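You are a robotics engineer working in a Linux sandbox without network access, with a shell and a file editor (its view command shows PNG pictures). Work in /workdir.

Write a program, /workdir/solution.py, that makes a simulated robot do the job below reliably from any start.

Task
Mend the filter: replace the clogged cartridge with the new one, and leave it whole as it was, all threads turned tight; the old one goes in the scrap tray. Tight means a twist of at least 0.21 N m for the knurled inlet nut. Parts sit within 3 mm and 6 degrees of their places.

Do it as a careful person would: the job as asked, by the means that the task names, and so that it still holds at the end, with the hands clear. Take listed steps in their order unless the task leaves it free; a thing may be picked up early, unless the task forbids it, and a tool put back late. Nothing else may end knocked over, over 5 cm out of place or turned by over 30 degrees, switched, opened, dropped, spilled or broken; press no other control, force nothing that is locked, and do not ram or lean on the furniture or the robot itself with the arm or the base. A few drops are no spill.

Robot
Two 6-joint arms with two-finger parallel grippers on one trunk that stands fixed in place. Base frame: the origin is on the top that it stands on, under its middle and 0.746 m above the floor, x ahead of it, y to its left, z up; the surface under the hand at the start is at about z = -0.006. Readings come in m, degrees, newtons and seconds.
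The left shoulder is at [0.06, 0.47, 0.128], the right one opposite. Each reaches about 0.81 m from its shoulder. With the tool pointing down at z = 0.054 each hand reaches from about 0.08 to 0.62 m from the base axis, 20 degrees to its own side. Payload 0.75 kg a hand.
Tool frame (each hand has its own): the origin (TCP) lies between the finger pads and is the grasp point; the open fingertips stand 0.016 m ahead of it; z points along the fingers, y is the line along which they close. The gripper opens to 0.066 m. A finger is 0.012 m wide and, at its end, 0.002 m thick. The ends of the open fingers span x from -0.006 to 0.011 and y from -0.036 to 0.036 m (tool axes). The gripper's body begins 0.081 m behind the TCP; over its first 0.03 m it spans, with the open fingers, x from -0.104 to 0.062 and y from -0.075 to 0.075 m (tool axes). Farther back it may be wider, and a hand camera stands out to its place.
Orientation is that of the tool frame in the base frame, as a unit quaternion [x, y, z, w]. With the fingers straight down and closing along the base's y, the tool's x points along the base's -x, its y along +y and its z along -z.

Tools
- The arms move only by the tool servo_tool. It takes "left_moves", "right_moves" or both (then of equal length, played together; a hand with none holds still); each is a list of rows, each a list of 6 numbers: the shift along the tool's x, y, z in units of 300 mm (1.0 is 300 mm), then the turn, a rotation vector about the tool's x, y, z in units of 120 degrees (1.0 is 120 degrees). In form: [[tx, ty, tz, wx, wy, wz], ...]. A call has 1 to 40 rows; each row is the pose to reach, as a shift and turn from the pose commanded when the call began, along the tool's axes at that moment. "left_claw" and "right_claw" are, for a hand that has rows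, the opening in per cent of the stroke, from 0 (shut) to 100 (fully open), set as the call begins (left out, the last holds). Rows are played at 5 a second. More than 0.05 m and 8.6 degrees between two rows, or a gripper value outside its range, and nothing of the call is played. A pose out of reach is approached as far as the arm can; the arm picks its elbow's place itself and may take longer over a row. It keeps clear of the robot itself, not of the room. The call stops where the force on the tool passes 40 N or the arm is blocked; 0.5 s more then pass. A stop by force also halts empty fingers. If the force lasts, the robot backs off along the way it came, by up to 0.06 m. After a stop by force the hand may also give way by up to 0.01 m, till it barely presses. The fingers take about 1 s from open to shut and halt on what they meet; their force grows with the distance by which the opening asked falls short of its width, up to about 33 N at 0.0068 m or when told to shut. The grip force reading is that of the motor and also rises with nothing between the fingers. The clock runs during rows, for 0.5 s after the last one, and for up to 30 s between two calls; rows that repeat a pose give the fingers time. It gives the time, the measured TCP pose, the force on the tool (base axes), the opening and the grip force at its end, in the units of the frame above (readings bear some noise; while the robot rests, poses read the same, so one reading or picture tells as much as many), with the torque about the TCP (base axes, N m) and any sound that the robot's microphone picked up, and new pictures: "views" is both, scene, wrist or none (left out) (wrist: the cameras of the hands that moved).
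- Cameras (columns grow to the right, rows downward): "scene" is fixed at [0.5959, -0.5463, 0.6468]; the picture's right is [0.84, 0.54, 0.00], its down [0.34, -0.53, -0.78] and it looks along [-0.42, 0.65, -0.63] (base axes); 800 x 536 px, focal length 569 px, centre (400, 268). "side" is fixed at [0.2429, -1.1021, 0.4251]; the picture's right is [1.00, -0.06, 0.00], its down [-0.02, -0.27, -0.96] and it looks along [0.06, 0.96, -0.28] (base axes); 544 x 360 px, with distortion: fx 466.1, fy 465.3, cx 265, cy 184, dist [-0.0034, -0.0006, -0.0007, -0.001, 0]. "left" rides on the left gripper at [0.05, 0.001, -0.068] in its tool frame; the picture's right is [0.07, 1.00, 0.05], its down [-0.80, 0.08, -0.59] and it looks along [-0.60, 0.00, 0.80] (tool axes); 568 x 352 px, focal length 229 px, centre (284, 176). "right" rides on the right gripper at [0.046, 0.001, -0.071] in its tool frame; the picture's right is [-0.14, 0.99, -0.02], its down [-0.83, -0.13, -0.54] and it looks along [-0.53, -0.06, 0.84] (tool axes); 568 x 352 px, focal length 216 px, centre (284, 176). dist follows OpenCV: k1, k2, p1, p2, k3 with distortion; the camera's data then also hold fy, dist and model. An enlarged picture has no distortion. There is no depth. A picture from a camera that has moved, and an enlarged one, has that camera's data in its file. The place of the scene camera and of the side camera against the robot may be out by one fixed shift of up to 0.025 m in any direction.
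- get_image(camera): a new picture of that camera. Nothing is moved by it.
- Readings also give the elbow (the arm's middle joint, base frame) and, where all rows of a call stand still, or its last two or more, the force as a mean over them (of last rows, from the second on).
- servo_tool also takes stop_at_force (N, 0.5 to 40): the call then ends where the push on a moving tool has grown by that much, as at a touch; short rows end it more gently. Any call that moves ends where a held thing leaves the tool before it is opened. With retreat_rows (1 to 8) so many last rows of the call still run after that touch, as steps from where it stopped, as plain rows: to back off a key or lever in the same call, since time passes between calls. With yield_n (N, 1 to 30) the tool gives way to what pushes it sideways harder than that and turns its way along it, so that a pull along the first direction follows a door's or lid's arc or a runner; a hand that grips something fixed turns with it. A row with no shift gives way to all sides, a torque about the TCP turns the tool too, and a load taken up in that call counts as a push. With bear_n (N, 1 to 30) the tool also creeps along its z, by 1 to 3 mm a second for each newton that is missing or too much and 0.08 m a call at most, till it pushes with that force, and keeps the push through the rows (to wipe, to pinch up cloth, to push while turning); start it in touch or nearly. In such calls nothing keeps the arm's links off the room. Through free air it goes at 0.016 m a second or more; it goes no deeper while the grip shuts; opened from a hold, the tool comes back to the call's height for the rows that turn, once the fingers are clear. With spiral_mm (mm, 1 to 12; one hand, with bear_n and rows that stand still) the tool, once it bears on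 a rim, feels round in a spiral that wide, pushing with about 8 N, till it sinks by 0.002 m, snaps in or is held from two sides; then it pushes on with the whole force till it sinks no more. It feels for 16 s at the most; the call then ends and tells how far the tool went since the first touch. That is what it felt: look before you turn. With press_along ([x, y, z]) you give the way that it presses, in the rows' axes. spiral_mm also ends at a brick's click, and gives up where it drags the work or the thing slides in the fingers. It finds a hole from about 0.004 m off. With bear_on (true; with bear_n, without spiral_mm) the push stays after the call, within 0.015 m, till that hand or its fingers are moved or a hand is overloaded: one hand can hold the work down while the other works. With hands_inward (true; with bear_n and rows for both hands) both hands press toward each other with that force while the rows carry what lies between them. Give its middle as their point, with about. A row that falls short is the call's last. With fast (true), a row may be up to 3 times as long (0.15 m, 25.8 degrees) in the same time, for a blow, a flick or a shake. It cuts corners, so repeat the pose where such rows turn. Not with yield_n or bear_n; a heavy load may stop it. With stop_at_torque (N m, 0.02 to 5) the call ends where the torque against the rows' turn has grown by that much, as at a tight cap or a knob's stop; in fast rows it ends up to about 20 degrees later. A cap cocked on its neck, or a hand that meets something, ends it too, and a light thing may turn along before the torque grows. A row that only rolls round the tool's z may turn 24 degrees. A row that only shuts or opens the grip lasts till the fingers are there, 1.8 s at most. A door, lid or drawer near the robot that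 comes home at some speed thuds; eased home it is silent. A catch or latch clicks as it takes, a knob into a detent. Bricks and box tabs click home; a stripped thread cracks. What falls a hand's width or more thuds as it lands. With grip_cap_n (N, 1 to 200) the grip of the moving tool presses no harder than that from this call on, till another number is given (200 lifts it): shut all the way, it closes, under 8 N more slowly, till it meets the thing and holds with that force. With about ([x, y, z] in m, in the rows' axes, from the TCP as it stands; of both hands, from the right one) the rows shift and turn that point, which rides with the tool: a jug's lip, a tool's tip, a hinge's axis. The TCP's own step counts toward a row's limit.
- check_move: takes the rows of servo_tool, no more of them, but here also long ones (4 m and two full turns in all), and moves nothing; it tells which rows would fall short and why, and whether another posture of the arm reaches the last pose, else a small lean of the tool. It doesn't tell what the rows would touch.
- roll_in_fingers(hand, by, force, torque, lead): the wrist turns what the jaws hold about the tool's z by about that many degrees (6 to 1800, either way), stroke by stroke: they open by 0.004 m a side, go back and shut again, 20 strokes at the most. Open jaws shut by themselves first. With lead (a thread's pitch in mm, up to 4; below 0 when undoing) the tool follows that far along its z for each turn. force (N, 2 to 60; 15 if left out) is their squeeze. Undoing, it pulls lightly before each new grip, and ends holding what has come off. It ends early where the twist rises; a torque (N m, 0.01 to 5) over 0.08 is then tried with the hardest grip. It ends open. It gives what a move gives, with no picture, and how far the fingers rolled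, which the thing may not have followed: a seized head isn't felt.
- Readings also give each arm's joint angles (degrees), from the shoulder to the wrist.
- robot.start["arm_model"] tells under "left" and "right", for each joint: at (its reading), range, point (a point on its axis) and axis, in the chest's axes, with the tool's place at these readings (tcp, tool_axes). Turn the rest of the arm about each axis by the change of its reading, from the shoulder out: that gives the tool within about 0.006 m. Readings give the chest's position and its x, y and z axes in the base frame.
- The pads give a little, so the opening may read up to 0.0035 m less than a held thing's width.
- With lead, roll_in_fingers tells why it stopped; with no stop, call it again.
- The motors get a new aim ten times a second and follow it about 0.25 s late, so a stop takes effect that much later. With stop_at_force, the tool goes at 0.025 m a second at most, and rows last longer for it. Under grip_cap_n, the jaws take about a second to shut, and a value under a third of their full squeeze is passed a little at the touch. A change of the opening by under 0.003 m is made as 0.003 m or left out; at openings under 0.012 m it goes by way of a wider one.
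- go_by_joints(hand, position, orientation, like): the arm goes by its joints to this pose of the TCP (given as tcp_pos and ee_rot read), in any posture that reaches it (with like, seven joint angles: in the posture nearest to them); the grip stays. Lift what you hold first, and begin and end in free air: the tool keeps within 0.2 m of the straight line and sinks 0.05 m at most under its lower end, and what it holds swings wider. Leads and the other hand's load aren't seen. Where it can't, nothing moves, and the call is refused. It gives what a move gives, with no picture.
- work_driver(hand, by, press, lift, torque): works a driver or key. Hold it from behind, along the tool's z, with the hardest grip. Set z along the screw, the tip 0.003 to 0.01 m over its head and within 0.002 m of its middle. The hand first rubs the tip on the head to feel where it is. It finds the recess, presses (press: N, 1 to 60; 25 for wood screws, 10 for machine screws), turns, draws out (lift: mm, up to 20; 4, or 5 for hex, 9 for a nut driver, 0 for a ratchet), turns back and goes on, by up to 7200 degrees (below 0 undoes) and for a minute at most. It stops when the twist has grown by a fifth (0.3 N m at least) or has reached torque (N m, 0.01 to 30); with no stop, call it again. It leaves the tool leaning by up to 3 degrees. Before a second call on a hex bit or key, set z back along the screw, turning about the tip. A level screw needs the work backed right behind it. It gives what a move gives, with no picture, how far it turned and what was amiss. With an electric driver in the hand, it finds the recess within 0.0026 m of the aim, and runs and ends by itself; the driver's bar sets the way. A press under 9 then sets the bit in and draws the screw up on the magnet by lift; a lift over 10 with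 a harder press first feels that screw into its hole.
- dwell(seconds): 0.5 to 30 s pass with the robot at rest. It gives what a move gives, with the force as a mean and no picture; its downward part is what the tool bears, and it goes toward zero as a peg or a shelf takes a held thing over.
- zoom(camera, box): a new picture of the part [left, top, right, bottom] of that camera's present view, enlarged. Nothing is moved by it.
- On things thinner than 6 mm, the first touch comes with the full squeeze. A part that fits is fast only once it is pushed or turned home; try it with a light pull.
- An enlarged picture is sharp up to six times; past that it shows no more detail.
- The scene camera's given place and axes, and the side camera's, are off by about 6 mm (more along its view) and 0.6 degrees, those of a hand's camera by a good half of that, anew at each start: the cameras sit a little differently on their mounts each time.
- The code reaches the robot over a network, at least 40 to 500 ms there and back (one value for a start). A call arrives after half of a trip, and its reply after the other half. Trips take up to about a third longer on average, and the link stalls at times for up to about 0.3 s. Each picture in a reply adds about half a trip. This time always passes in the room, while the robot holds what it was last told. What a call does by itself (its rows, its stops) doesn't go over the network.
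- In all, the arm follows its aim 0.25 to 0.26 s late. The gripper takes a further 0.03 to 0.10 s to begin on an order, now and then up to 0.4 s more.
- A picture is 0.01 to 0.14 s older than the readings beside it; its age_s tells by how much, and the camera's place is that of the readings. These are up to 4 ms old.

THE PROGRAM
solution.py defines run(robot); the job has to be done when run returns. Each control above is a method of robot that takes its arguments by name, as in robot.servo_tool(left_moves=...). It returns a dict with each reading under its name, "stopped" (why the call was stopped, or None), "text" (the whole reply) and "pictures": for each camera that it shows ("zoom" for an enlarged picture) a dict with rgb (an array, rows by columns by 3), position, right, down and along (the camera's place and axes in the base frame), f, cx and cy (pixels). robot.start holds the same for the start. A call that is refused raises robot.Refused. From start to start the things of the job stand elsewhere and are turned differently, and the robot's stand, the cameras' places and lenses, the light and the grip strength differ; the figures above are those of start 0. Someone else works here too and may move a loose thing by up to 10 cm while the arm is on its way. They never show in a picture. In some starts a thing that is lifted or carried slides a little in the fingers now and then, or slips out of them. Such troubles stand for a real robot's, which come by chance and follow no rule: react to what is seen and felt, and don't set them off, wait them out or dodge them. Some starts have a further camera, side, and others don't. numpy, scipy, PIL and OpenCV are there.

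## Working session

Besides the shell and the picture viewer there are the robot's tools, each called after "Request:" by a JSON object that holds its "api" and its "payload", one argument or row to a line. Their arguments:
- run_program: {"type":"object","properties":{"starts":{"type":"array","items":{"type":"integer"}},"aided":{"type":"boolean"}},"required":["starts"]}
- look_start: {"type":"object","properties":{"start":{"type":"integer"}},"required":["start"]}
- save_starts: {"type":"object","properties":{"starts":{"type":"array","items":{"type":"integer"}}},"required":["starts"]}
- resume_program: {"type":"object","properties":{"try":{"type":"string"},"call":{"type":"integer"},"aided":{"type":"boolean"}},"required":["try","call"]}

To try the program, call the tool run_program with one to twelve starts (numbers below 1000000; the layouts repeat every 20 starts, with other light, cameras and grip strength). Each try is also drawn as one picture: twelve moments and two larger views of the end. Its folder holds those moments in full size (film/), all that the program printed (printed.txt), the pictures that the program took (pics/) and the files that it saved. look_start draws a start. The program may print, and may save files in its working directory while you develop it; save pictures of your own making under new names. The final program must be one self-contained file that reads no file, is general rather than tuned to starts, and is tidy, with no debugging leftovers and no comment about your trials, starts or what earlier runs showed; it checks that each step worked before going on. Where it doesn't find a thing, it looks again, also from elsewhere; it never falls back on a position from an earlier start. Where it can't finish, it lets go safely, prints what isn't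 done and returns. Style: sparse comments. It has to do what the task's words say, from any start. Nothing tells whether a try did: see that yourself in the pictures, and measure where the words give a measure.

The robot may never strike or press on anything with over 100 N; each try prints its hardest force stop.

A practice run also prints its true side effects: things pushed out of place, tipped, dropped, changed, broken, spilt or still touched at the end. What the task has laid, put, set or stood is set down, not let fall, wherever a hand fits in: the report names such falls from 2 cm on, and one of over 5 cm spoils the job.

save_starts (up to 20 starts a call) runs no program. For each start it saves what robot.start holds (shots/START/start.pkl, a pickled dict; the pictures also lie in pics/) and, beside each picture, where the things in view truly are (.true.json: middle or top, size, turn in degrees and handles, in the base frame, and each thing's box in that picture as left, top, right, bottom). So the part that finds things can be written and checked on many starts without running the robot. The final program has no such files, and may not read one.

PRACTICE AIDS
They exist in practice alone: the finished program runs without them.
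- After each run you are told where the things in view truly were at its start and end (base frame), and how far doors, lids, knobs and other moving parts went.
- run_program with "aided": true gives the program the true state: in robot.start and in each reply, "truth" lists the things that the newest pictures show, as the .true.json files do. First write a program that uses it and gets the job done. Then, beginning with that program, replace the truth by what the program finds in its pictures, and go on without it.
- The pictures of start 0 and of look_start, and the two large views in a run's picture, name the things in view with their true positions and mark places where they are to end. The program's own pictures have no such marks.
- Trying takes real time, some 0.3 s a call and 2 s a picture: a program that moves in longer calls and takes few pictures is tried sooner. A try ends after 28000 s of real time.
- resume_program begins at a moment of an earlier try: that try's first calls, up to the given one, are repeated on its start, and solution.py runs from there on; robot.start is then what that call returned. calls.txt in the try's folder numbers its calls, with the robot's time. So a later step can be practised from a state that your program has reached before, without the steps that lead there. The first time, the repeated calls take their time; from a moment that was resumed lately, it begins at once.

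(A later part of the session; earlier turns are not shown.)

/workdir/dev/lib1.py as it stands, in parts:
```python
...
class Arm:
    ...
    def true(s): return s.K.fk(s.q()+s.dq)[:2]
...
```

```bash
cd /workdir; ls; ls dev runs; cat dev/lib1.py; cat dev/vis1.py
```

```text
dev
pics
runs
shots
solution.py
start0
dev:
e0.py
fit1.py
lag.py
lib0.py
lib1.py
logm.py
mont.py
sfm.py
t1.py
t2.py
vis1.py
x1.py
x10.py
x2.py
x3.py
x4.py
x5.py
x6.py
x7.py
x8.py
x9.py
xc.py

runs:
002_start5
003_start5
004_start0
005_start0
006_start0
007_start0
008_start0
009_start0
010_start0
011_start0
012_start10
012_start17
012_start3
import numpy as np, pickle, time, cv2
from scipy.spatial.transform import Rotation as Ro
from scipy.optimize import least_squares
np.set_printoptions(precision=4,suppress=True,linewidth=200)
DOWN=np.diag([-1.,1,-1]); Z=np.array([0,0,1.])
def down(yaw=0,tx=0,ty=0):
    return Ro.from_rotvec(np.radians([tx,ty,0])).as_matrix()@Ro.from_euler('z',yaw,degrees=True).as_matrix()@DOWN
LOG=[]
def save(): pickle.dump(LOG,open('log.pkl','wb'))
J6=[0,1,3,4,5,6]
class Kin:
    def __init__(s,m):
        s.q0=np.radians(np.array(m['at'])[J6]);s.P=np.array(m['point'])[J6]+[0,0,.128];s.A=np.array(m['axis'])[J6];s.A/=np.linalg.norm(s.A,axis=1)[:,None]
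        s.p=np.array(m['tcp'])+[0,0,.128];s.R=Ro.from_matrix(np.array(m['tool_axes']).T).as_matrix()
    def fk(s,q):
        R=np.eye(3);t=np.zeros(3);Ps=[];As=[]
        rs=Ro.from_rotvec((q-s.q0)[:,None]*s.A).as_matrix()
        for j in range(6):
            Ps.append(R@s.P[j]+t);As.append(R@s.A[j])
            t=t+R@(s.P[j]-rs[j]@s.P[j]);R=R@rs[j]
        p=R@s.p+t;As=np.array(As)
        return p,R@s.R,np.c_[np.cross(As,p-np.array(Ps)),As].T
    def ik(s,p,R,q):
        q=q.copy()
        for i in range(30):
            a,B,J=s.fk(q);e=np.r_[p-a,Ro.from_matrix(R@B.T).as_rotvec()]
            if np.abs(e).max()<1e-7: break
            d=np.linalg.solve(J.T@J+1e-8*np.eye(6),J.T@e);q+=d*min(1,.4/np.abs(d).max())
        return q
BIAS=np.radians([0,-.6,-.48,0,0,0]);BAND=np.radians([.17,.5,.3,.15,.28,.2])
AM={'left': {'at': [50.54, 10.72, 0.01, 64.82, 0.09, 105.31, 50.35], 'point': [[0.06, 0.47, -0.048], [0.06, 0.47, 0.0], [0.06, 0.47, 0.0], [0.1326, 0.3817, 0.2837], [0.2557, 0.2322, 0.3337], [0.3173, 0.1575, 0.3587], [0.3162, 0.1586, 0.2539]], 'axis': [[0.0, 0.0, -1.0], [0.7721, 0.6356, 0.0], [0.0, 0.0, 0.0], [0.7721, 0.6356, 0.0], [-0.6154, 0.7476, -0.2498], [0.7723, 0.6352, -0.0016], [0.0106, -0.0103, 0.9999]], 'tcp': [0.3152, 0.1595, 0.1589], 'tool_axes': [[-0.9999, 0.0029, 0.0098], [0.003, 0.9999, 0.0103], [-0.0098, 0.0103, -0.9999]]}}
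def camR(c): return Ro.from_matrix(np.stack([c['right'],c['down'],c['along']],1)).as_matrix()
class Arm:
    def __init__(s,robot,side):
        s.r=robot; s.side=side; s.last=robot.start; s.K=Kin(robot.start.get('arm_model',AM)[side]); s.dq=np.zeros(6); s.dir=np.zeros(6)
        s.sync()
    def sync(s):
        s.qd=s.q(); s.cp,s.cR,_=s.K.fk(s.qd+BIAS+BAND*s.dir); s.p,s.R=s.true()
    def get(s,k): return s.last[f'{s.side}_{k}']
    def meas(s): return np.array(s.get('tcp_pos')),Ro.from_quat(s.get('ee_rot')).as_matrix()
    def q(s): return s.K.ik(*s.meas(),np.radians(np.array(s.get('joint angles'))[J6]))
    def true(s): return s.K.fk(s.q()+s.dq)[:2]
    def log(s,tag,r):
        LOG.append(dict(tag=tag,side=s.side,cp=s.cp.copy(),cR=s.cR.copy(),r=r,q=s.q(),dq=s.dq))
    def move(s,p=None,R=None,step=.03,ang=7,claw=None,hold=0,tag='',**kw):
        p=s.p if p is None else np.array(p,float); R=s.R if R is None else R
        w=Ro.from_matrix(s.R.T@R).as_rotvec()
        n=int(max(1,np.ceil(np.linalg.norm(p-s.p)/step),np.ceil(np.degrees(np.linalg.norm(w))/ang)))
        rows=[]
        for k in range(1,n+1):
            q=s.K.ik(s.p+(p-s.p)*k/n,s.R@Ro.from_rotvec(w*k/n).as_matrix(),s.qd+s.dq)-s.dq
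            s.dir=np.clip(s.dir+(q-s.qd)/np.radians(.3),-1,1); s.qd=q
            cp,cR,_=s.K.fk(q+BIAS+BAND*s.dir)
            rows.append(list(np.r_[s.cR.T@(cp-s.cp)/.3,Ro.from_matrix(s.cR.T@cR).as_rotvec(degrees=True)/120]))
        rows+=[rows[-1]]*hold
        a={f'{s.side}_moves':[[float(x) for x in r] for r in rows]}
        if claw is not None: a[f'{s.side}_claw']=claw
        s.last=s.r.servo_tool(**a,**kw); s.p=p; s.R=R; s.cp=cp; s.cR=cR
        s.log(tag,s.last)
        if s.last['stopped'] or 'out of reach' in s.last['text']:
            s.sync()
        return s.last
    def settle(s,p,R=None,tol=.001,n=4):
        p=np.array(p); s.move(p,R)
        for i in range(n):
            e=p-s.true()[0]
            if np.linalg.norm(e)<tol: break
            s.move(s.p+.7*e)
    def show(s,t='',names=()):
        p,R=s.true()
        print(t,f"t={s.last['clock']:.1f}",'p',p,'err',((p-s.p)*1e3).round(1),'tilt',np.degrees(R[:2,2]).round(1),'F',s.get('contact_force'),'T',s.get('ft_torque'),'w',s.get('gripper_width'),s.get('grip_force'),s.last['stopped'] or '',
              [(x['centre'],x['yaw'],x['tilt']) for x in s.last.get('truth',[]) if any(k in x['name'] for k in names)],s.extra())
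    def extra(s):
        return [l[:50] for l in s.last['text'].split('\n') if not l.startswith(('left_','right_','clock','chest','left joints','right joints'))]
    def pic(s,tag='',box=None,cam=None):
        cam=cam or s.side
        r=s.r.get_image(camera=cam) if box is None else s.r.zoom(camera=cam,box=[int(b) for b in box])
        s.log(tag,r); return r['pictures'][cam if box is None else 'zoom']
def proj(c,p):
    d=np.array(p)-c['position']; z=d@c['along']
    return np.array([c['cx']+c['f']*(d@c['right'])/z,c['cy']+c['f']*(d@c['down'])/z])
def truth(r,name): return [x for x in r['truth'] if name in x['name']][0]
class View:
    def __init__(s,c,pos=None,R=None):
        s.rgb=np.asarray(c['rgb']);s.f=c['f'];s.c=np.array([c['cx'],c['cy']])-.5
        s.pos=np.array(c['position']) if pos is None else pos; s.R=camR(c) if R is None else R; s._e={}
    def px(s,P):
        Y=(np.asarray(P)-s.pos)@s.R
        return s.f*Y[...,:2]/np.maximum(Y[...,2:],1e-3)+s.c
    def ray(s,u):
        u=np.asarray(u,float);d=np.concatenate([(u-s.c)/s.f,np.ones(u.shape[:-1]+(1,))],-1)@s.R.T
        return d/np.linalg.norm(d,axis=-1,keepdims=True)
    def hit(s,u,z):
        d=s.ray(u);return s.pos+d*((z-s.pos[2])/d[...,2:])
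    def edges(s,sig,knee):
        k=(round(sig,1),knee)
        if k not in s._e:
            I=np.log(s.rgb.astype(np.float32)+12);m=I.mean(2,keepdims=True);I=cv2.GaussianBlur(m+2*(I-m),(0,0),sig)
            gx=cv2.Sobel(I,cv2.CV_32F,1,0)*sig*.31;gy=cv2.Sobel(I,cv2.CV_32F,0,1)*sig*.31
            a=(gx*gx).mean(2);b=(gx*gy).mean(2);c=(gy*gy).mean(2);g=np.sqrt(a+c)+1e-6
            w=1/(g*(g+knee))
            s._e[k]=np.dstack([(a-c)*w,2*b*w]).astype(np.float32)
        return s._e[k]
def sample(img,u):
    sh=u.shape[:-1];u=u.reshape(-1,sh[-1],2).astype(np.float32)
    out=np.concatenate([cv2.remap(img,u[i:i+30000],None,cv2.INTER_LINEAR) for i in range(0,len(u),30000)])
    return out.reshape(sh+img.shape[2:])
def outline(rings,toward,n=48):
    a0=np.arctan2(toward[1],toward[0]);P=[];T=[]
    for r,z,arc in rings:
        lo,hi={'all':(0,360),'far':(90,270),'near':(-90,90)}.get(arc,arc)
        m=int(n*(hi-lo)/360);a=a0+np.radians(lo+(hi-lo)*(np.arange(m)+.5)/m)
        P.append(np.c_[r*np.cos(a),r*np.sin(a),np.full(m,z)]);T.append(np.c_[-np.sin(a),np.cos(a),np.zeros(m)])
    return np.concatenate(P),np.concatenate(T)
def score(v,E,C,P,T):
    X=C[:,None]+P;u=v.px(X);t=v.px(X+T*1e-4)-u;t/=np.linalg.norm(t,axis=-1,keepdims=True)+1e-12
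    e=sample(E,u)
    return (e[...,0]*(t[...,1]**2-t[...,0]**2)-2*e[...,1]*t[...,0]*t[...,1]).mean(1)
def fit(v,c,rings,span,scales=(.85,1.15),step=.001):
    c=np.array(c,float);k=np.mean(scales);ks=(scales[1]-scales[0])/2;r=max(x[0] for x in rings)
    for lvl in range(4):
        ppm=v.f/((c-v.pos)@v.R[:,2])
        E=v.edges(max(1.,step*ppm*.5),.08 if lvl<2 else .3)
        g=np.arange(-span,span+1e-9,step);C=c+np.stack(np.meshgrid(g,g,[0]),-1).reshape(-1,3)
        P,T=outline(rings,v.pos-c,32 if lvl==0 else 96)
        kk=k+np.linspace(-ks,ks,2*int(np.ceil(ks*r/step*1.4))+1)
        S=np.array([score(v,E,C,P*x,T) for x in kk]);i,j=np.unravel_index(S.argmax(),S.shape)
        c=C[j];k=kk[i];span=step;ks=min(ks,step/r);step/=3
        if lvl==1: sc=S[i,j]
    return c,k,sc
def draw(v,c,k,rings,im=None,col=(0,255,0)):
    im=v.rgb.copy() if im is None else im
    for u in v.px(c+k*outline(rings,v.pos-c,48)[0]): cv2.circle(im,tuple(int(round(x*16)) for x in u),12,col,-1,cv2.LINE_AA,4)
    return im
def mount(K,r,side):
    c=r['pictures'][side];R=Ro.from_quat(r[side+'_ee_rot']).as_matrix()
    return R.T@(c['position']-np.array(r[side+'_tcp_pos'])),R.T@camR(c)
def campose(K,q,c,x):
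    p,R,_=K.fk(q);p2,R2,_=K.fk(q+x[:6]);D=R2@R.T
    return p2+D@(c['position']-p)+R2@x[6:9],D@camR(c)@Ro.from_rotvec(x[9:12]).as_matrix()
```

```bash
cd /workdir; cat dev/t1.py; cat dev/xc.py; cat dev/mont.py; cat dev/logm.py; cat solution.py | tail -60; cat shots/0/pics/000_scene.true.json
```

```text
import sys; sys.path.insert(0,'dev')
exec(open('dev/lib1.py').read());exec(open('dev/vis1.py').read())
from mont import mont
L=[l for l in pickle.load(open('runs/005_start0/log.pkl','rb')) if l['tag']=='calz']
K=Kin(pickle.load(open('shots/0/start.pkl','rb'))['arm_model']['left'])
n=np.array([.294,.15,.139]);ims=[];obs=[]
for ri in(.0056,.0058,.006,.0062,.0064,.0066):
    print(ri,np.mean([fit(View(l['r']['pictures']['zoom']),n,[(.0095,-.0004,'far'),(ri,0,'all')],.02)[1:] for l in L],axis=0))
BR=[(.0095,-.0004,'far'),(.006,0,'all')]
for l in L:
    c=l['r']['pictures']['zoom'];v=View(c);p,k,s=fit(v,n,BR,.02);print(p,k,s);ims.append(draw(v,p,k,BR));obs.append((l['q'],c,v.px(p),k/np.linalg.norm(p-v.pos)))
sig=np.r_[.01,.02,.02,.06,.06,.06,[.003]*3,[.006]*3,[.0005]*3]
def res(x):
    o=[]
    for q,c,u,_ in obs:
        v=View(c,*campose(K,q,c,x));d=n+x[12:]-v.pos;o.append((v.px(n+x[12:])-u)/v.f*(d@v.R[:,2])/.0002)
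    return np.r_[np.concatenate(o),x/sig]
r=least_squares(res,np.zeros(15),x_scale=sig);x=r.x;sd=np.sqrt(np.diag(np.linalg.inv(r.jac.T@r.jac)))
print(r.fun[:20]*.2);print(np.degrees(x[:6]),np.degrees(sd[:6]));print(x[6:],sd[6:]);print(list(x[:12].round(5)))
print([k*np.linalg.norm(n-campose(K,q,c,x)[0]) for q,c,u,k in obs])
mont(ims[:8],4,400)
X=np.array([(0.0095), (6e-05), (0.00041), (-0.0168), (-0.00467), (0.03194), (0.00272), (0.00341), (0.00105), (-0.00131), (0.00167), (0.0002)])
SB=[440,170,520,290];F=np.array([.294,.15,0]);HB=[154,40,414,200];HH=[134,80,434,266]
def brief(a,t,N):
    p,R=a.true();print(t,((p-F)*1e3).round(1),'F',a.get('contact_force'),'Tz',a.get('ft_torque')[2],a.get('gripper_width'),[(((np.array(x['centre'])-F)*1e3).round(),x['yaw'],x['tilt']) for x in a.last['truth'] if N in x['name']],a.extra())
def touch(a,xy,z0,z1,f=5):
    a.move([xy[0],xy[1],z0]);a.move([xy[0],xy[1],z1],step=.0015,stop_at_force=f)
def resync(a):
    a.sync();a.last=a.r.go_by_joints(hand=a.side,position=list(a.cp),orientation=list(Ro.from_matrix(a.cR).as_quat()),like=a.get('joint angles'))
def pick(a,N,dz):
    a.pic('x',cam='scene');t=truth(LOG[-1]['r'],N);c=np.array(t['centre']);c[2]=t['foot_top_z'][0]
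    a.move(c*[1,1,0]+.18*Z,down(-50));a.move(c+dz*Z);a.move(claw=0,hold=1);brief(a,'got',N)
import sys,glob
from PIL import Image,ImageDraw
def mont(ims,cols,w,out='pics/a.png',labels=None):
    ims=[i if isinstance(i,Image.Image) else Image.fromarray(i) for i in ims]
    ims=[i.convert('RGB').resize((w,int(w*i.size[1]/i.size[0])),Image.LANCZOS) for i in ims]
    h=max(i.size[1] for i in ims)
    W=Image.new('RGB',(w*cols,h*((len(ims)+cols-1)//cols)))
    for j,i in enumerate(ims):
        if labels: ImageDraw.Draw(i).text((3,3),str(labels[j]),fill=(0,255,255))
        W.paste(i,(w*(j%cols),h*(j//cols)))
    W.save(out)
if __name__=='__main__':
    fs=[f for p in sys.argv[3:] for f in sorted(glob.glob(p))]
    mont([Image.open(f) for f in fs],int(sys.argv[1]),int(sys.argv[2]),labels=[f.split('/')[-1] for f in fs])
import sys,pickle,glob; sys.path.insert(0,'dev')
from mont import mont
L=[l for l in pickle.load(open(glob.glob(f'runs/{sys.argv[1]}*')[0]+'/log.pkl','rb')) if l['r']['pictures']]
if len(sys.argv)>4: L=[L[i] for i in eval(sys.argv[4])]
mont([list(l['r']['pictures'].values())[0]['rgb'] for l in L],int(sys.argv[2]),int(sys.argv[3]),labels=[f"{i} {l['tag']}" for i,l in enumerate(L)])
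    sh=u.shape[:-1];u=u.reshape(-1,sh[-1],2).astype(np.float32)
    out=np.concatenate([cv2.remap(img,u[i:i+30000],None,cv2.INTER_LINEAR) for i in range(0,len(u),30000)])
    return out.reshape(sh+img.shape[2:])
def outline(rings,toward,n=48):
    a0=np.arctan2(toward[1],toward[0]);P=[];T=[]
    for r,z,arc in rings:
        lo,hi={'all':(0,360),'far':(90,270),'near':(-90,90)}.get(arc,arc)
        m=int(n*(hi-lo)/360);a=a0+np.radians(lo+(hi-lo)*(np.arange(m)+.5)/m)
        P.append(np.c_[r*np.cos(a),r*np.sin(a),np.full(m,z)]);T.append(np.c_[-np.sin(a),np.cos(a),np.zeros(m)])
    return np.concatenate(P),np.concatenate(T)
def score(v,E,C,P,T):
    X=C[:,None]+P;u=v.px(X);t=v.px(X+T*1e-4)-u;t/=np.linalg.norm(t,axis=-1,keepdims=True)+1e-12
    e=sample(E,u)
    return (e[...,0]*(t[...,1]**2-t[...,0]**2)-2*e[...,1]*t[...,0]*t[...,1]).mean(1)
def fit(v,c,rings,span,scales=(.85,1.15),step=.001):
    c=np.array(c,float);k=np.mean(scales);ks=(scales[1]-scales[0])/2;r=max(x[0] for x in rings)
    for lvl in range(4):
        ppm=v.f/((c-v.pos)@v.R[:,2])
        E=v.edges(max(1.,step*ppm*.5),.08 if lvl<2 else .3)
        g=np.arange(-span,span+1e-9,step);C=c+np.stack(np.meshgrid(g,g,[0]),-1).reshape(-1,3)
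        P,T=outline(rings,v.pos-c,32 if lvl==0 else 96)
        kk=k+np.linspace(-ks,ks,2*int(np.ceil(ks*r/step*1.4))+1)
        S=np.array([score(v,E,C,P*x,T) for x in kk]);i,j=np.unravel_index(S.argmax(),S.shape)
        c=C[j];k=kk[i];span=step;ks=min(ks,step/r);step/=3
        if lvl==1: sc=S[i,j]
    return c,k,sc
def draw(v,c,k,rings,im=None,col=(0,255,0)):
    im=v.rgb.copy() if im is None else im
    for u in v.px(c+k*outline(rings,v.pos-c,48)[0]): cv2.circle(im,tuple(int(round(x*16)) for x in u),12,col,-1,cv2.LINE_AA,4)
    return im
def mount(K,r,side):
    c=r['pictures'][side];R=Ro.from_quat(r[side+'_ee_rot']).as_matrix()
    return R.T@(c['position']-np.array(r[side+'_tcp_pos'])),R.T@camR(c)
def campose(K,q,c,x):
    p,R,_=K.fk(q);p2,R2,_=K.fk(q+x[:6]);D=R2@R.T
    return p2+D@(c['position']-p)+R2@x[6:9],D@camR(c)@Ro.from_rotvec(x[9:12]).as_matrix()
X=np.array([(0.0095), (6e-05), (0.00041), (-0.0168), (-0.00467), (0.03194), (0.00272), (0.00341), (0.00105), (-0.00131), (0.00167), (0.0002)])
SB=[440,170,520,290];F=np.array([.294,.15,0]);HB=[154,40,414,200];HH=[134,80,434,266]
def brief(a,t,N):
    p,R=a.true();print(t,((p-F)*1e3).round(1),'F',a.get('contact_force'),'Tz',a.get('ft_torque')[2],a.get('gripper_width'),[(((np.array(x['centre'])-F)*1e3).round(),x['yaw'],x['tilt']) for x in a.last['truth'] if N in x['name']],a.extra())
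def touch(a,xy,z0,z1,f=5):
    a.move([xy[0],xy[1],z0]);a.move([xy[0],xy[1],z1],step=.0015,stop_at_force=f)
def resync(a):
    a.sync();a.last=a.r.go_by_joints(hand=a.side,position=list(a.cp),orientation=list(Ro.from_matrix(a.cR).as_quat()),like=a.get('joint angles'))
def pick(a,N,dz):
    a.pic('x',cam='scene');t=truth(LOG[-1]['r'],N);c=np.array(t['centre']);c[2]=t['foot_top_z'][0]
    a.move(c*[1,1,0]+.18*Z,down(-50));a.move(c+dz*Z);a.move(claw=0,hold=1);brief(a,'got',N)
def run(robot):
    rng=np.random.default_rng(1)
    A={s:Arm(robot,s) for s in('left','right')}
    for s,sg in(('left',1),('right',-1)): A[s].move([.25,.47*sg,.25])
    for s,sg in(('left',1),('right',-1)):
        a=A[s]
        for i in range(12):
            r=rng.uniform(.22,.54);an=np.radians(rng.uniform(50,70))
            p=np.array([.06+r*np.cos(an),sg*(.47-r*np.sin(an)),.2]);a.move(p,down(-50*sg),tag='big')
            for j in range(3): a.move(p+rng.uniform(-.01,.01,3),tag='small')
        a.move([.25,.47*sg,.2],down(0));a.move([.25,.47*sg,.12])
    a.pic('scene',cam='scene');a.pic('side',cam='side')
    save()
{"time_s": 0.0, "things": [{"name": "new cartridge", "centre": [0.271, 0.016, 0.005], "size": [0.042, 0.042, 0.022], "yaw": 84.0, "tilt": 0, "foot_top_z": [-0.006, 0.016], "box": [408, 297, 435, 325]}, {"name": "filter shell", "centre": [0.294, 0.15, 0.073], "size": [0.053, 0.053, 0.079], "yaw": -82.0, "tilt": 0, "foot_top_z": [0.034, 0.113], "box": [459, 211, 496, 267]}, {"name": "knurled inlet nut", "centre": [0.294, 0.15, 0.126], "size": [0.031, 0.031, 0.025], "yaw": 91.0, "tilt": 0, "foot_top_z": [0.113, 0.139], "box": [470, 202, 490, 224]}, {"name": "scrap", "top": [0.4, -0.15, -0.003], "size": [0.113, 0.089], "yaw": -86.0}, {"name": "leaflet", "centre": [0.517, 0.198, 0.135], "size":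 [0.449, 0.206, 0.284], "yaw": -71.0, "tilt": 0, "foot_top_z": [-0.006, 0.277], "box": [536, 89, 745, 438]}, {"name": "scrap tray", "centre": [0.4, -0.15, 0.004], "size": [0.119, 0.094, 0.021], "yaw": -86.0, "tilt": 0, "foot_top_z": [-0.006, 0.015], "box": [387, 375, 488, 475]}]}
```

View /workdir/start0/pics/000_scene.png

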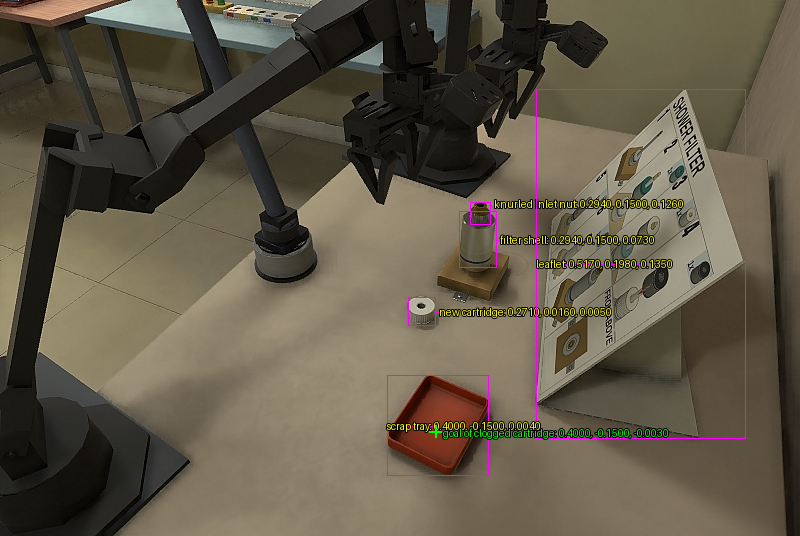

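```bash
cd /workdir; cat > dev/lay.py <<'E'
import json,pickle,numpy as np
np.set_printoptions(precision=3,suppress=True,linewidth=200)
for s in range(20):
    T={}
    for c in('scene','side','left','right'):
        for t in json.load(open(f'shots/{s}/pics/000_{c}.true.json'))['things']: T[t['name']]=t
    st=pickle.load(open(f'shots/{s}/start.pkl','rb'))
    sh={k:np.array(st['arm_model'][k]['point'][0][:2]) for k in('left','right')}
    def g(n):
        if n not in T: return 'none'
        p=np.array(T[n]['centre'][:2]);return f"{p} L{np.linalg.norm(p-sh['left']):.2f} R{np.linalg.norm(p-sh['right']):.2f}"
    print(s,'F',g('filter shell'),'N',g('new cartridge'),'T',g('scrap tray'),'cam',np.array(st['pictures']['scene']['position']),round(st['pictures']['scene']['f']),[k for k in T if k not in('filter shell','new cartridge','scrap tray','scrap','leaflet','knurled inlet nut')],sh['left'])
E
python3 dev/lay.py; python3 dev/mont.py 4 500 shots/{0,1,2,3,4,5,6,7,8,9,10,11,12,13,14,15,16,17,18,19}/pics/000_scene.png
```

```text
0 F [0.294 0.15 ] L0.40 R0.66 N [0.271 0.016] L0.50 R0.53 T [ 0.4  -0.15] L0.71 R0.47 cam [ 0.596 -0.546  0.647] 569 [] [0.06 0.47]
1 F [0.254 0.14 ] L0.38 R0.64 N [ 0.101 -0.025] L0.50 R0.45 T [ 0.272 -0.014] L0.53 R0.50 cam [-0.202  0.418  0.827] 736 [] [0.06 0.47]
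2 F [0.198 0.158] L0.34 R0.64 N [ 0.206 -0.029] L0.52 R0.46 T none cam [-0.248  0.512  0.628] 736 [] [0.06 0.47]
3 F [ 0.134 -0.115] L0.59 R0.36 N [ 0.197 -0.007] L0.50 R0.48 T [0.144 0.191] L0.29 R0.67 cam [-0.263 -0.475  0.777] 594 [] [0.06 0.47]
4 F [0.268 0.108] L0.42 R0.61 N [ 0.356 -0.061] L0.61 R0.50 T [ 0.216 -0.042] L0.54 R0.46 cam [ 0.612 -0.498  0.648] 588 [] [0.06 0.47]
5 F [0.281 0.135] L0.40 R0.64 N [0.34  0.252] L0.35 R0.77 T none cam [-0.112  0.338  0.895] 642 [] [0.06 0.47]
6 F [0.139 0.086] L0.39 R0.56 N [0.262 0.133] L0.39 R0.64 T none cam [-0.285 -0.686  0.756] 736 [] [0.06 0.47]
7 F [0.277 0.137] L0.40 R0.64 N [0.234 0.029] L0.47 R0.53 T [ 0.358 -0.105] L0.65 R0.47 cam [-0.377  0.69   0.875] 736 [] [0.06 0.47]
8 F [0.266 0.068] L0.45 R0.58 N [0.284 0.153] L0.39 R0.66 T [ 0.359 -0.21 ] L0.74 R0.40 cam [-0.267  0.285  0.686] 736 [] [0.06 0.47]
9 F [0.229 0.122] L0.39 R0.62 N [0.278 0.036] L0.49 R0.55 T [ 0.307 -0.149] L0.67 R0.41 cam [-0.272  0.603  1.12 ] 736 [] [0.06 0.47]
10 F [0.224 0.122] L0.38 R0.61 N [0.338 0.084] L0.48 R0.62 T [ 0.35 -0.14] L0.68 R0.44 cam [0.17  0.645 0.623] 736 [] [0.06 0.47]
11 F [0.301 0.073] L0.46 R0.59 N [0.165 0.026] L0.46 R0.51 T [ 0.255 -0.107] L0.61 R0.41 cam [ 0.591 -0.31   0.789] 712 [] [0.06 0.47]
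12 F [ 0.269 -0.002] L0.52 R0.51 N [ 0.08  -0.072] L0.54 R0.40 T [ 0.317 -0.288] L0.80 R0.31 cam [-0.354 -0.417  0.832] 736 [] [0.06 0.47]
13 F [0.237 0.172] L0.35 R0.67 N [0.325 0.113] L0.44 R0.64 T none cam [-0.1   -0.491  0.925] 736 [] [0.06 0.47]
14 F [0.217 0.094] L0.41 R0.59 N [ 0.211 -0.107] L0.60 R0.39 T [ 0.228 -0.233] L0.72 R0.29 cam [-0.46  -0.36   1.127] 736 [] [0.06 0.47]
15 F [0.34  0.011] L0.54 R0.56 N [ 0.222 -0.014] L0.51 R0.48 T [ 0.327 -0.22 ] L0.74 R0.37 cam [-0.11   0.238  0.839] 736 [] [0.06 0.47]
16 F [0.243 0.009] L0.50 R0.51 N [0.342 0.025] L0.53 R0.57 T [ 0.134 -0.119] L0.59 R0.36 cam [-0.263  0.429  0.663] 736 [] [0.06 0.47]
17 F [0.14  0.081] L0.40 R0.56 N [ 0.132 -0.121] L0.60 R0.36 T [ 0.239 -0.058] L0.56 R0.45 cam [0.04  0.558 0.839] 736 [] [0.06 0.47]
18 F [0.264 0.105] L0.42 R0.61 N [0.352 0.053] L0.51 R0.60 T [ 0.264 -0.116] L0.62 R0.41 cam [ 0.646 -0.425  0.699] 628 [] [0.06 0.47]
19 F [0.218 0.052] L0.45 R0.55 N [0.09  0.087] L0.38 R0.56 T [ 0.205 -0.195] L0.68 R0.31 cam [-0.311  0.509  0.608] 736 [] [0.06 0.47]
```

View /workdir/pics/a.png

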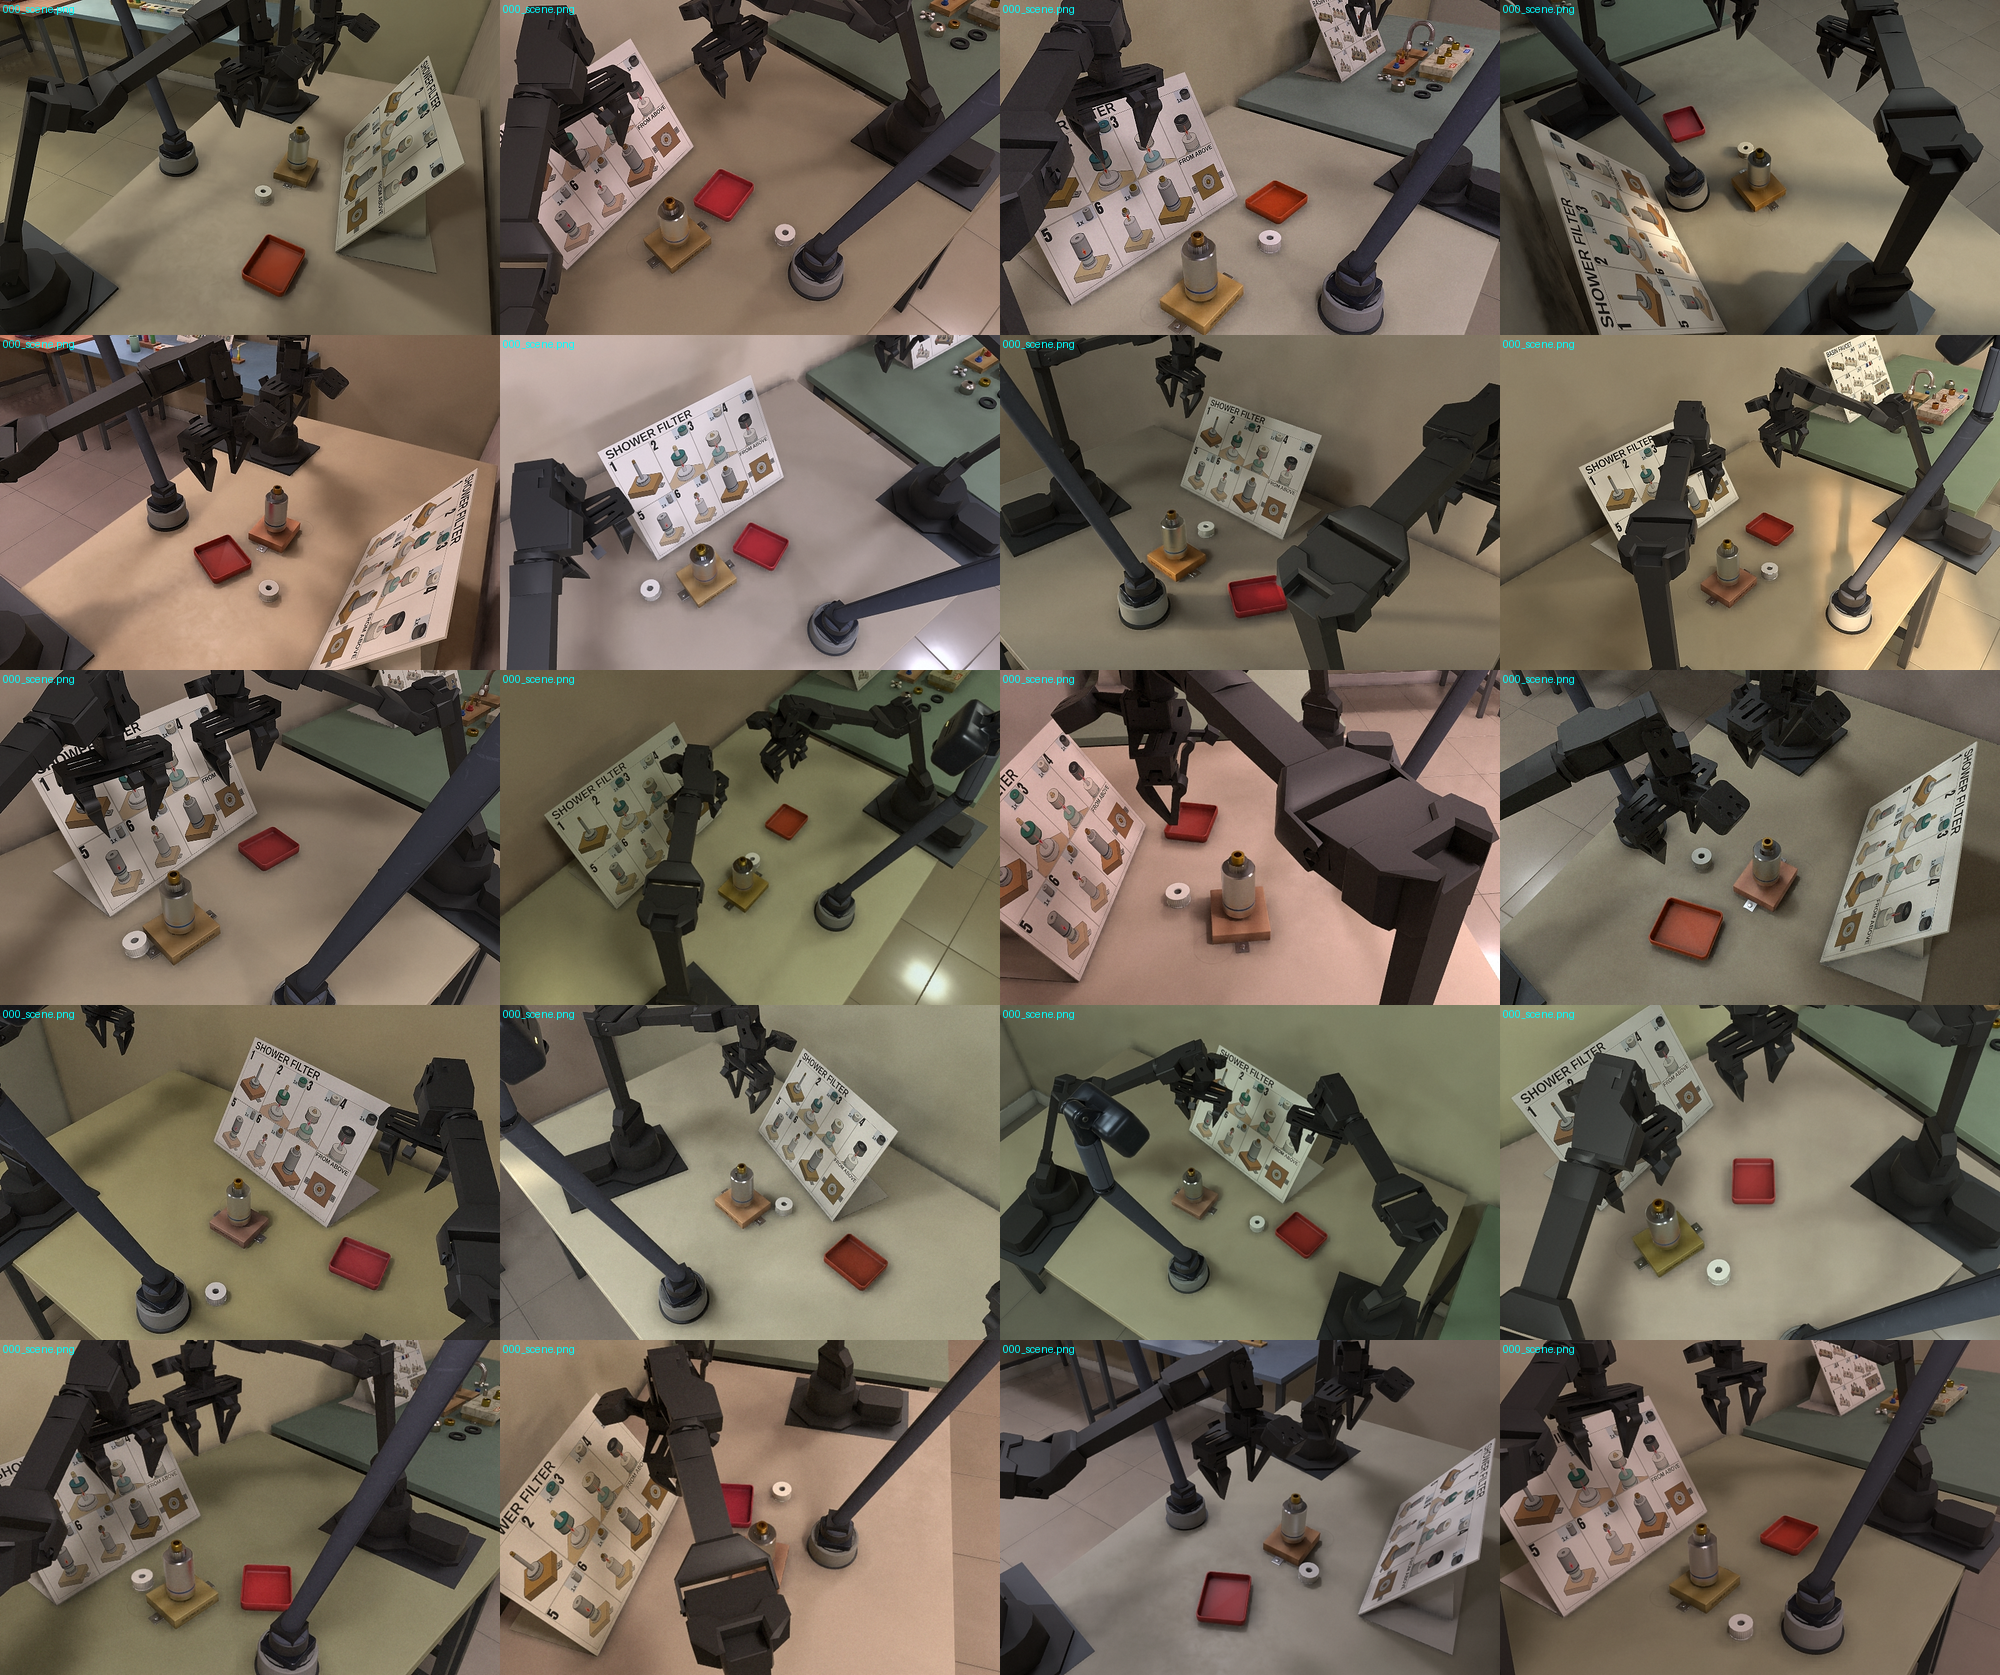

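Request:
{"api": "save_starts", "payload": {
  "starts": [20,21,22,23,24,25,26,27,28,29,30,31,32,33,34,35,36,37,38,39]
}}

```text
shots/20: start.pkl, pics/000_scene.true.json, pics/000_right.true.json, pics/000_left.true.json, pics/000_side.true.json
shots/21: start.pkl, pics/000_scene.true.json, pics/000_right.true.json, pics/000_left.true.json, pics/000_side.true.json
shots/22: start.pkl, pics/000_scene.true.json, pics/000_right.true.json, pics/000_left.true.json, pics/000_side.true.json
shots/23: start.pkl, pics/000_scene.true.json, pics/000_right.true.json, pics/000_left.true.json, pics/000_side.true.json
shots/24: start.pkl, pics/000_scene.true.json, pics/000_right.true.json, pics/000_left.true.json, pics/000_side.true.json
shots/25: start.pkl, pics/000_scene.true.json, pics/000_right.true.json, pics/000_left.true.json, pics/000_side.true.json
shots/26: start.pkl, pics/000_scene.true.json, pics/000_right.true.json, pics/000_left.true.json, pics/000_side.true.json
shots/27: start.pkl, pics/000_scene.true.json, pics/000_right.true.json, pics/000_left.true.json, pics/000_side.true.json
shots/28: start.pkl, pics/000_scene.true.json, pics/000_right.true.json, pics/000_left.true.json, pics/000_side.true.json
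shots/29: start.pkl, pics/000_scene.true.json, pics/000_right.true.json, pics/000_left.true.json, pics/000_side.true.json
shots/30: start.pkl, pics/000_scene.true.json, pics/000_right.true.json, pics/000_left.true.json, pics/000_side.true.json
shots/31: start.pkl, pics/000_scene.true.json, pics/000_right.true.json, pics/000_left.true.json, pics/000_side.true.json
shots/32: start.pkl, pics/000_scene.true.json, pics/000_right.true.json, pics/000_left.true.json, pics/000_side.true.json
shots/33: start.pkl, pics/000_scene.true.json, pics/000_right.true.json, pics/000_left.true.json, pics/000_side.true.json
shots/34: start.pkl, pics/000_scene.true.json, pics/000_right.true.json, pics/000_left.true.json, pics/000_side.true.json
shots/35: start.pkl, pics/000_scene.true.json, pics/000_right.true.json, pics/000_left.true.json, pics/000_side.true.json
shots/36: start.pkl, pics/000_scene.true.json, pics/000_right.true.json, pics/000_left.true.json, pics/000_side.true.json
shots/37: start.pkl, pics/000_scene.true.json, pics/000_right.true.json, pics/000_left.true.json, pics/000_side.true.json
shots/38: start.pkl, pics/000_scene.true.json, pics/000_right.true.json, pics/000_left.true.json, pics/000_side.true.json
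shots/39: start.pkl, pics/000_scene.true.json, pics/000_right.true.json, pics/000_left.true.json, pics/000_side.true.json
```

```bash
cd /workdir; sed -i 's/range(20)/range(20,28)/' dev/lay.py; python3 dev/lay.py; python3 dev/logm.py 008 5 400
```

```text
20 F [0.294 0.15 ] L0.40 R0.66 N [0.271 0.016] L0.50 R0.53 T [ 0.4  -0.15] L0.71 R0.47 cam [ 0.585 -0.587  0.596] 545 [] [0.06 0.47]
21 F [0.254 0.14 ] L0.38 R0.64 N [ 0.101 -0.025] L0.50 R0.45 T none cam [-0.391  0.408  0.726] 736 [] [0.06 0.47]
22 F [0.198 0.158] L0.34 R0.64 N [ 0.206 -0.029] L0.52 R0.46 T [ 0.285 -0.142] L0.65 R0.40 cam [-0.2   -0.408  0.765] 736 [] [0.06 0.47]
23 F [ 0.134 -0.115] L0.59 R0.36 N [ 0.197 -0.007] L0.50 R0.48 T [0.144 0.191] L0.29 R0.67 cam [0.763 0.487 1.112] 736 [] [0.06 0.47]
24 F [0.268 0.108] L0.42 R0.61 N [ 0.356 -0.061] L0.61 R0.50 T [ 0.216 -0.042] L0.54 R0.46 cam [-0.56   0.804  1.263] 736 [] [0.06 0.47]
25 F [0.281 0.135] L0.40 R0.64 N [0.34  0.252] L0.35 R0.77 T none cam [-0.175  0.492  0.859] 736 [] [0.06 0.47]
26 F [0.139 0.086] L0.39 R0.56 N [0.262 0.133] L0.39 R0.64 T [ 0.204 -0.135] L0.62 R0.36 cam [-0.149 -0.509  0.743] 736 [] [0.06 0.47]
27 F [0.277 0.137] L0.40 R0.64 N [0.234 0.029] L0.47 R0.53 T none cam [ 0.005 -0.541  0.896] 646 [] [0.06 0.47]
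```

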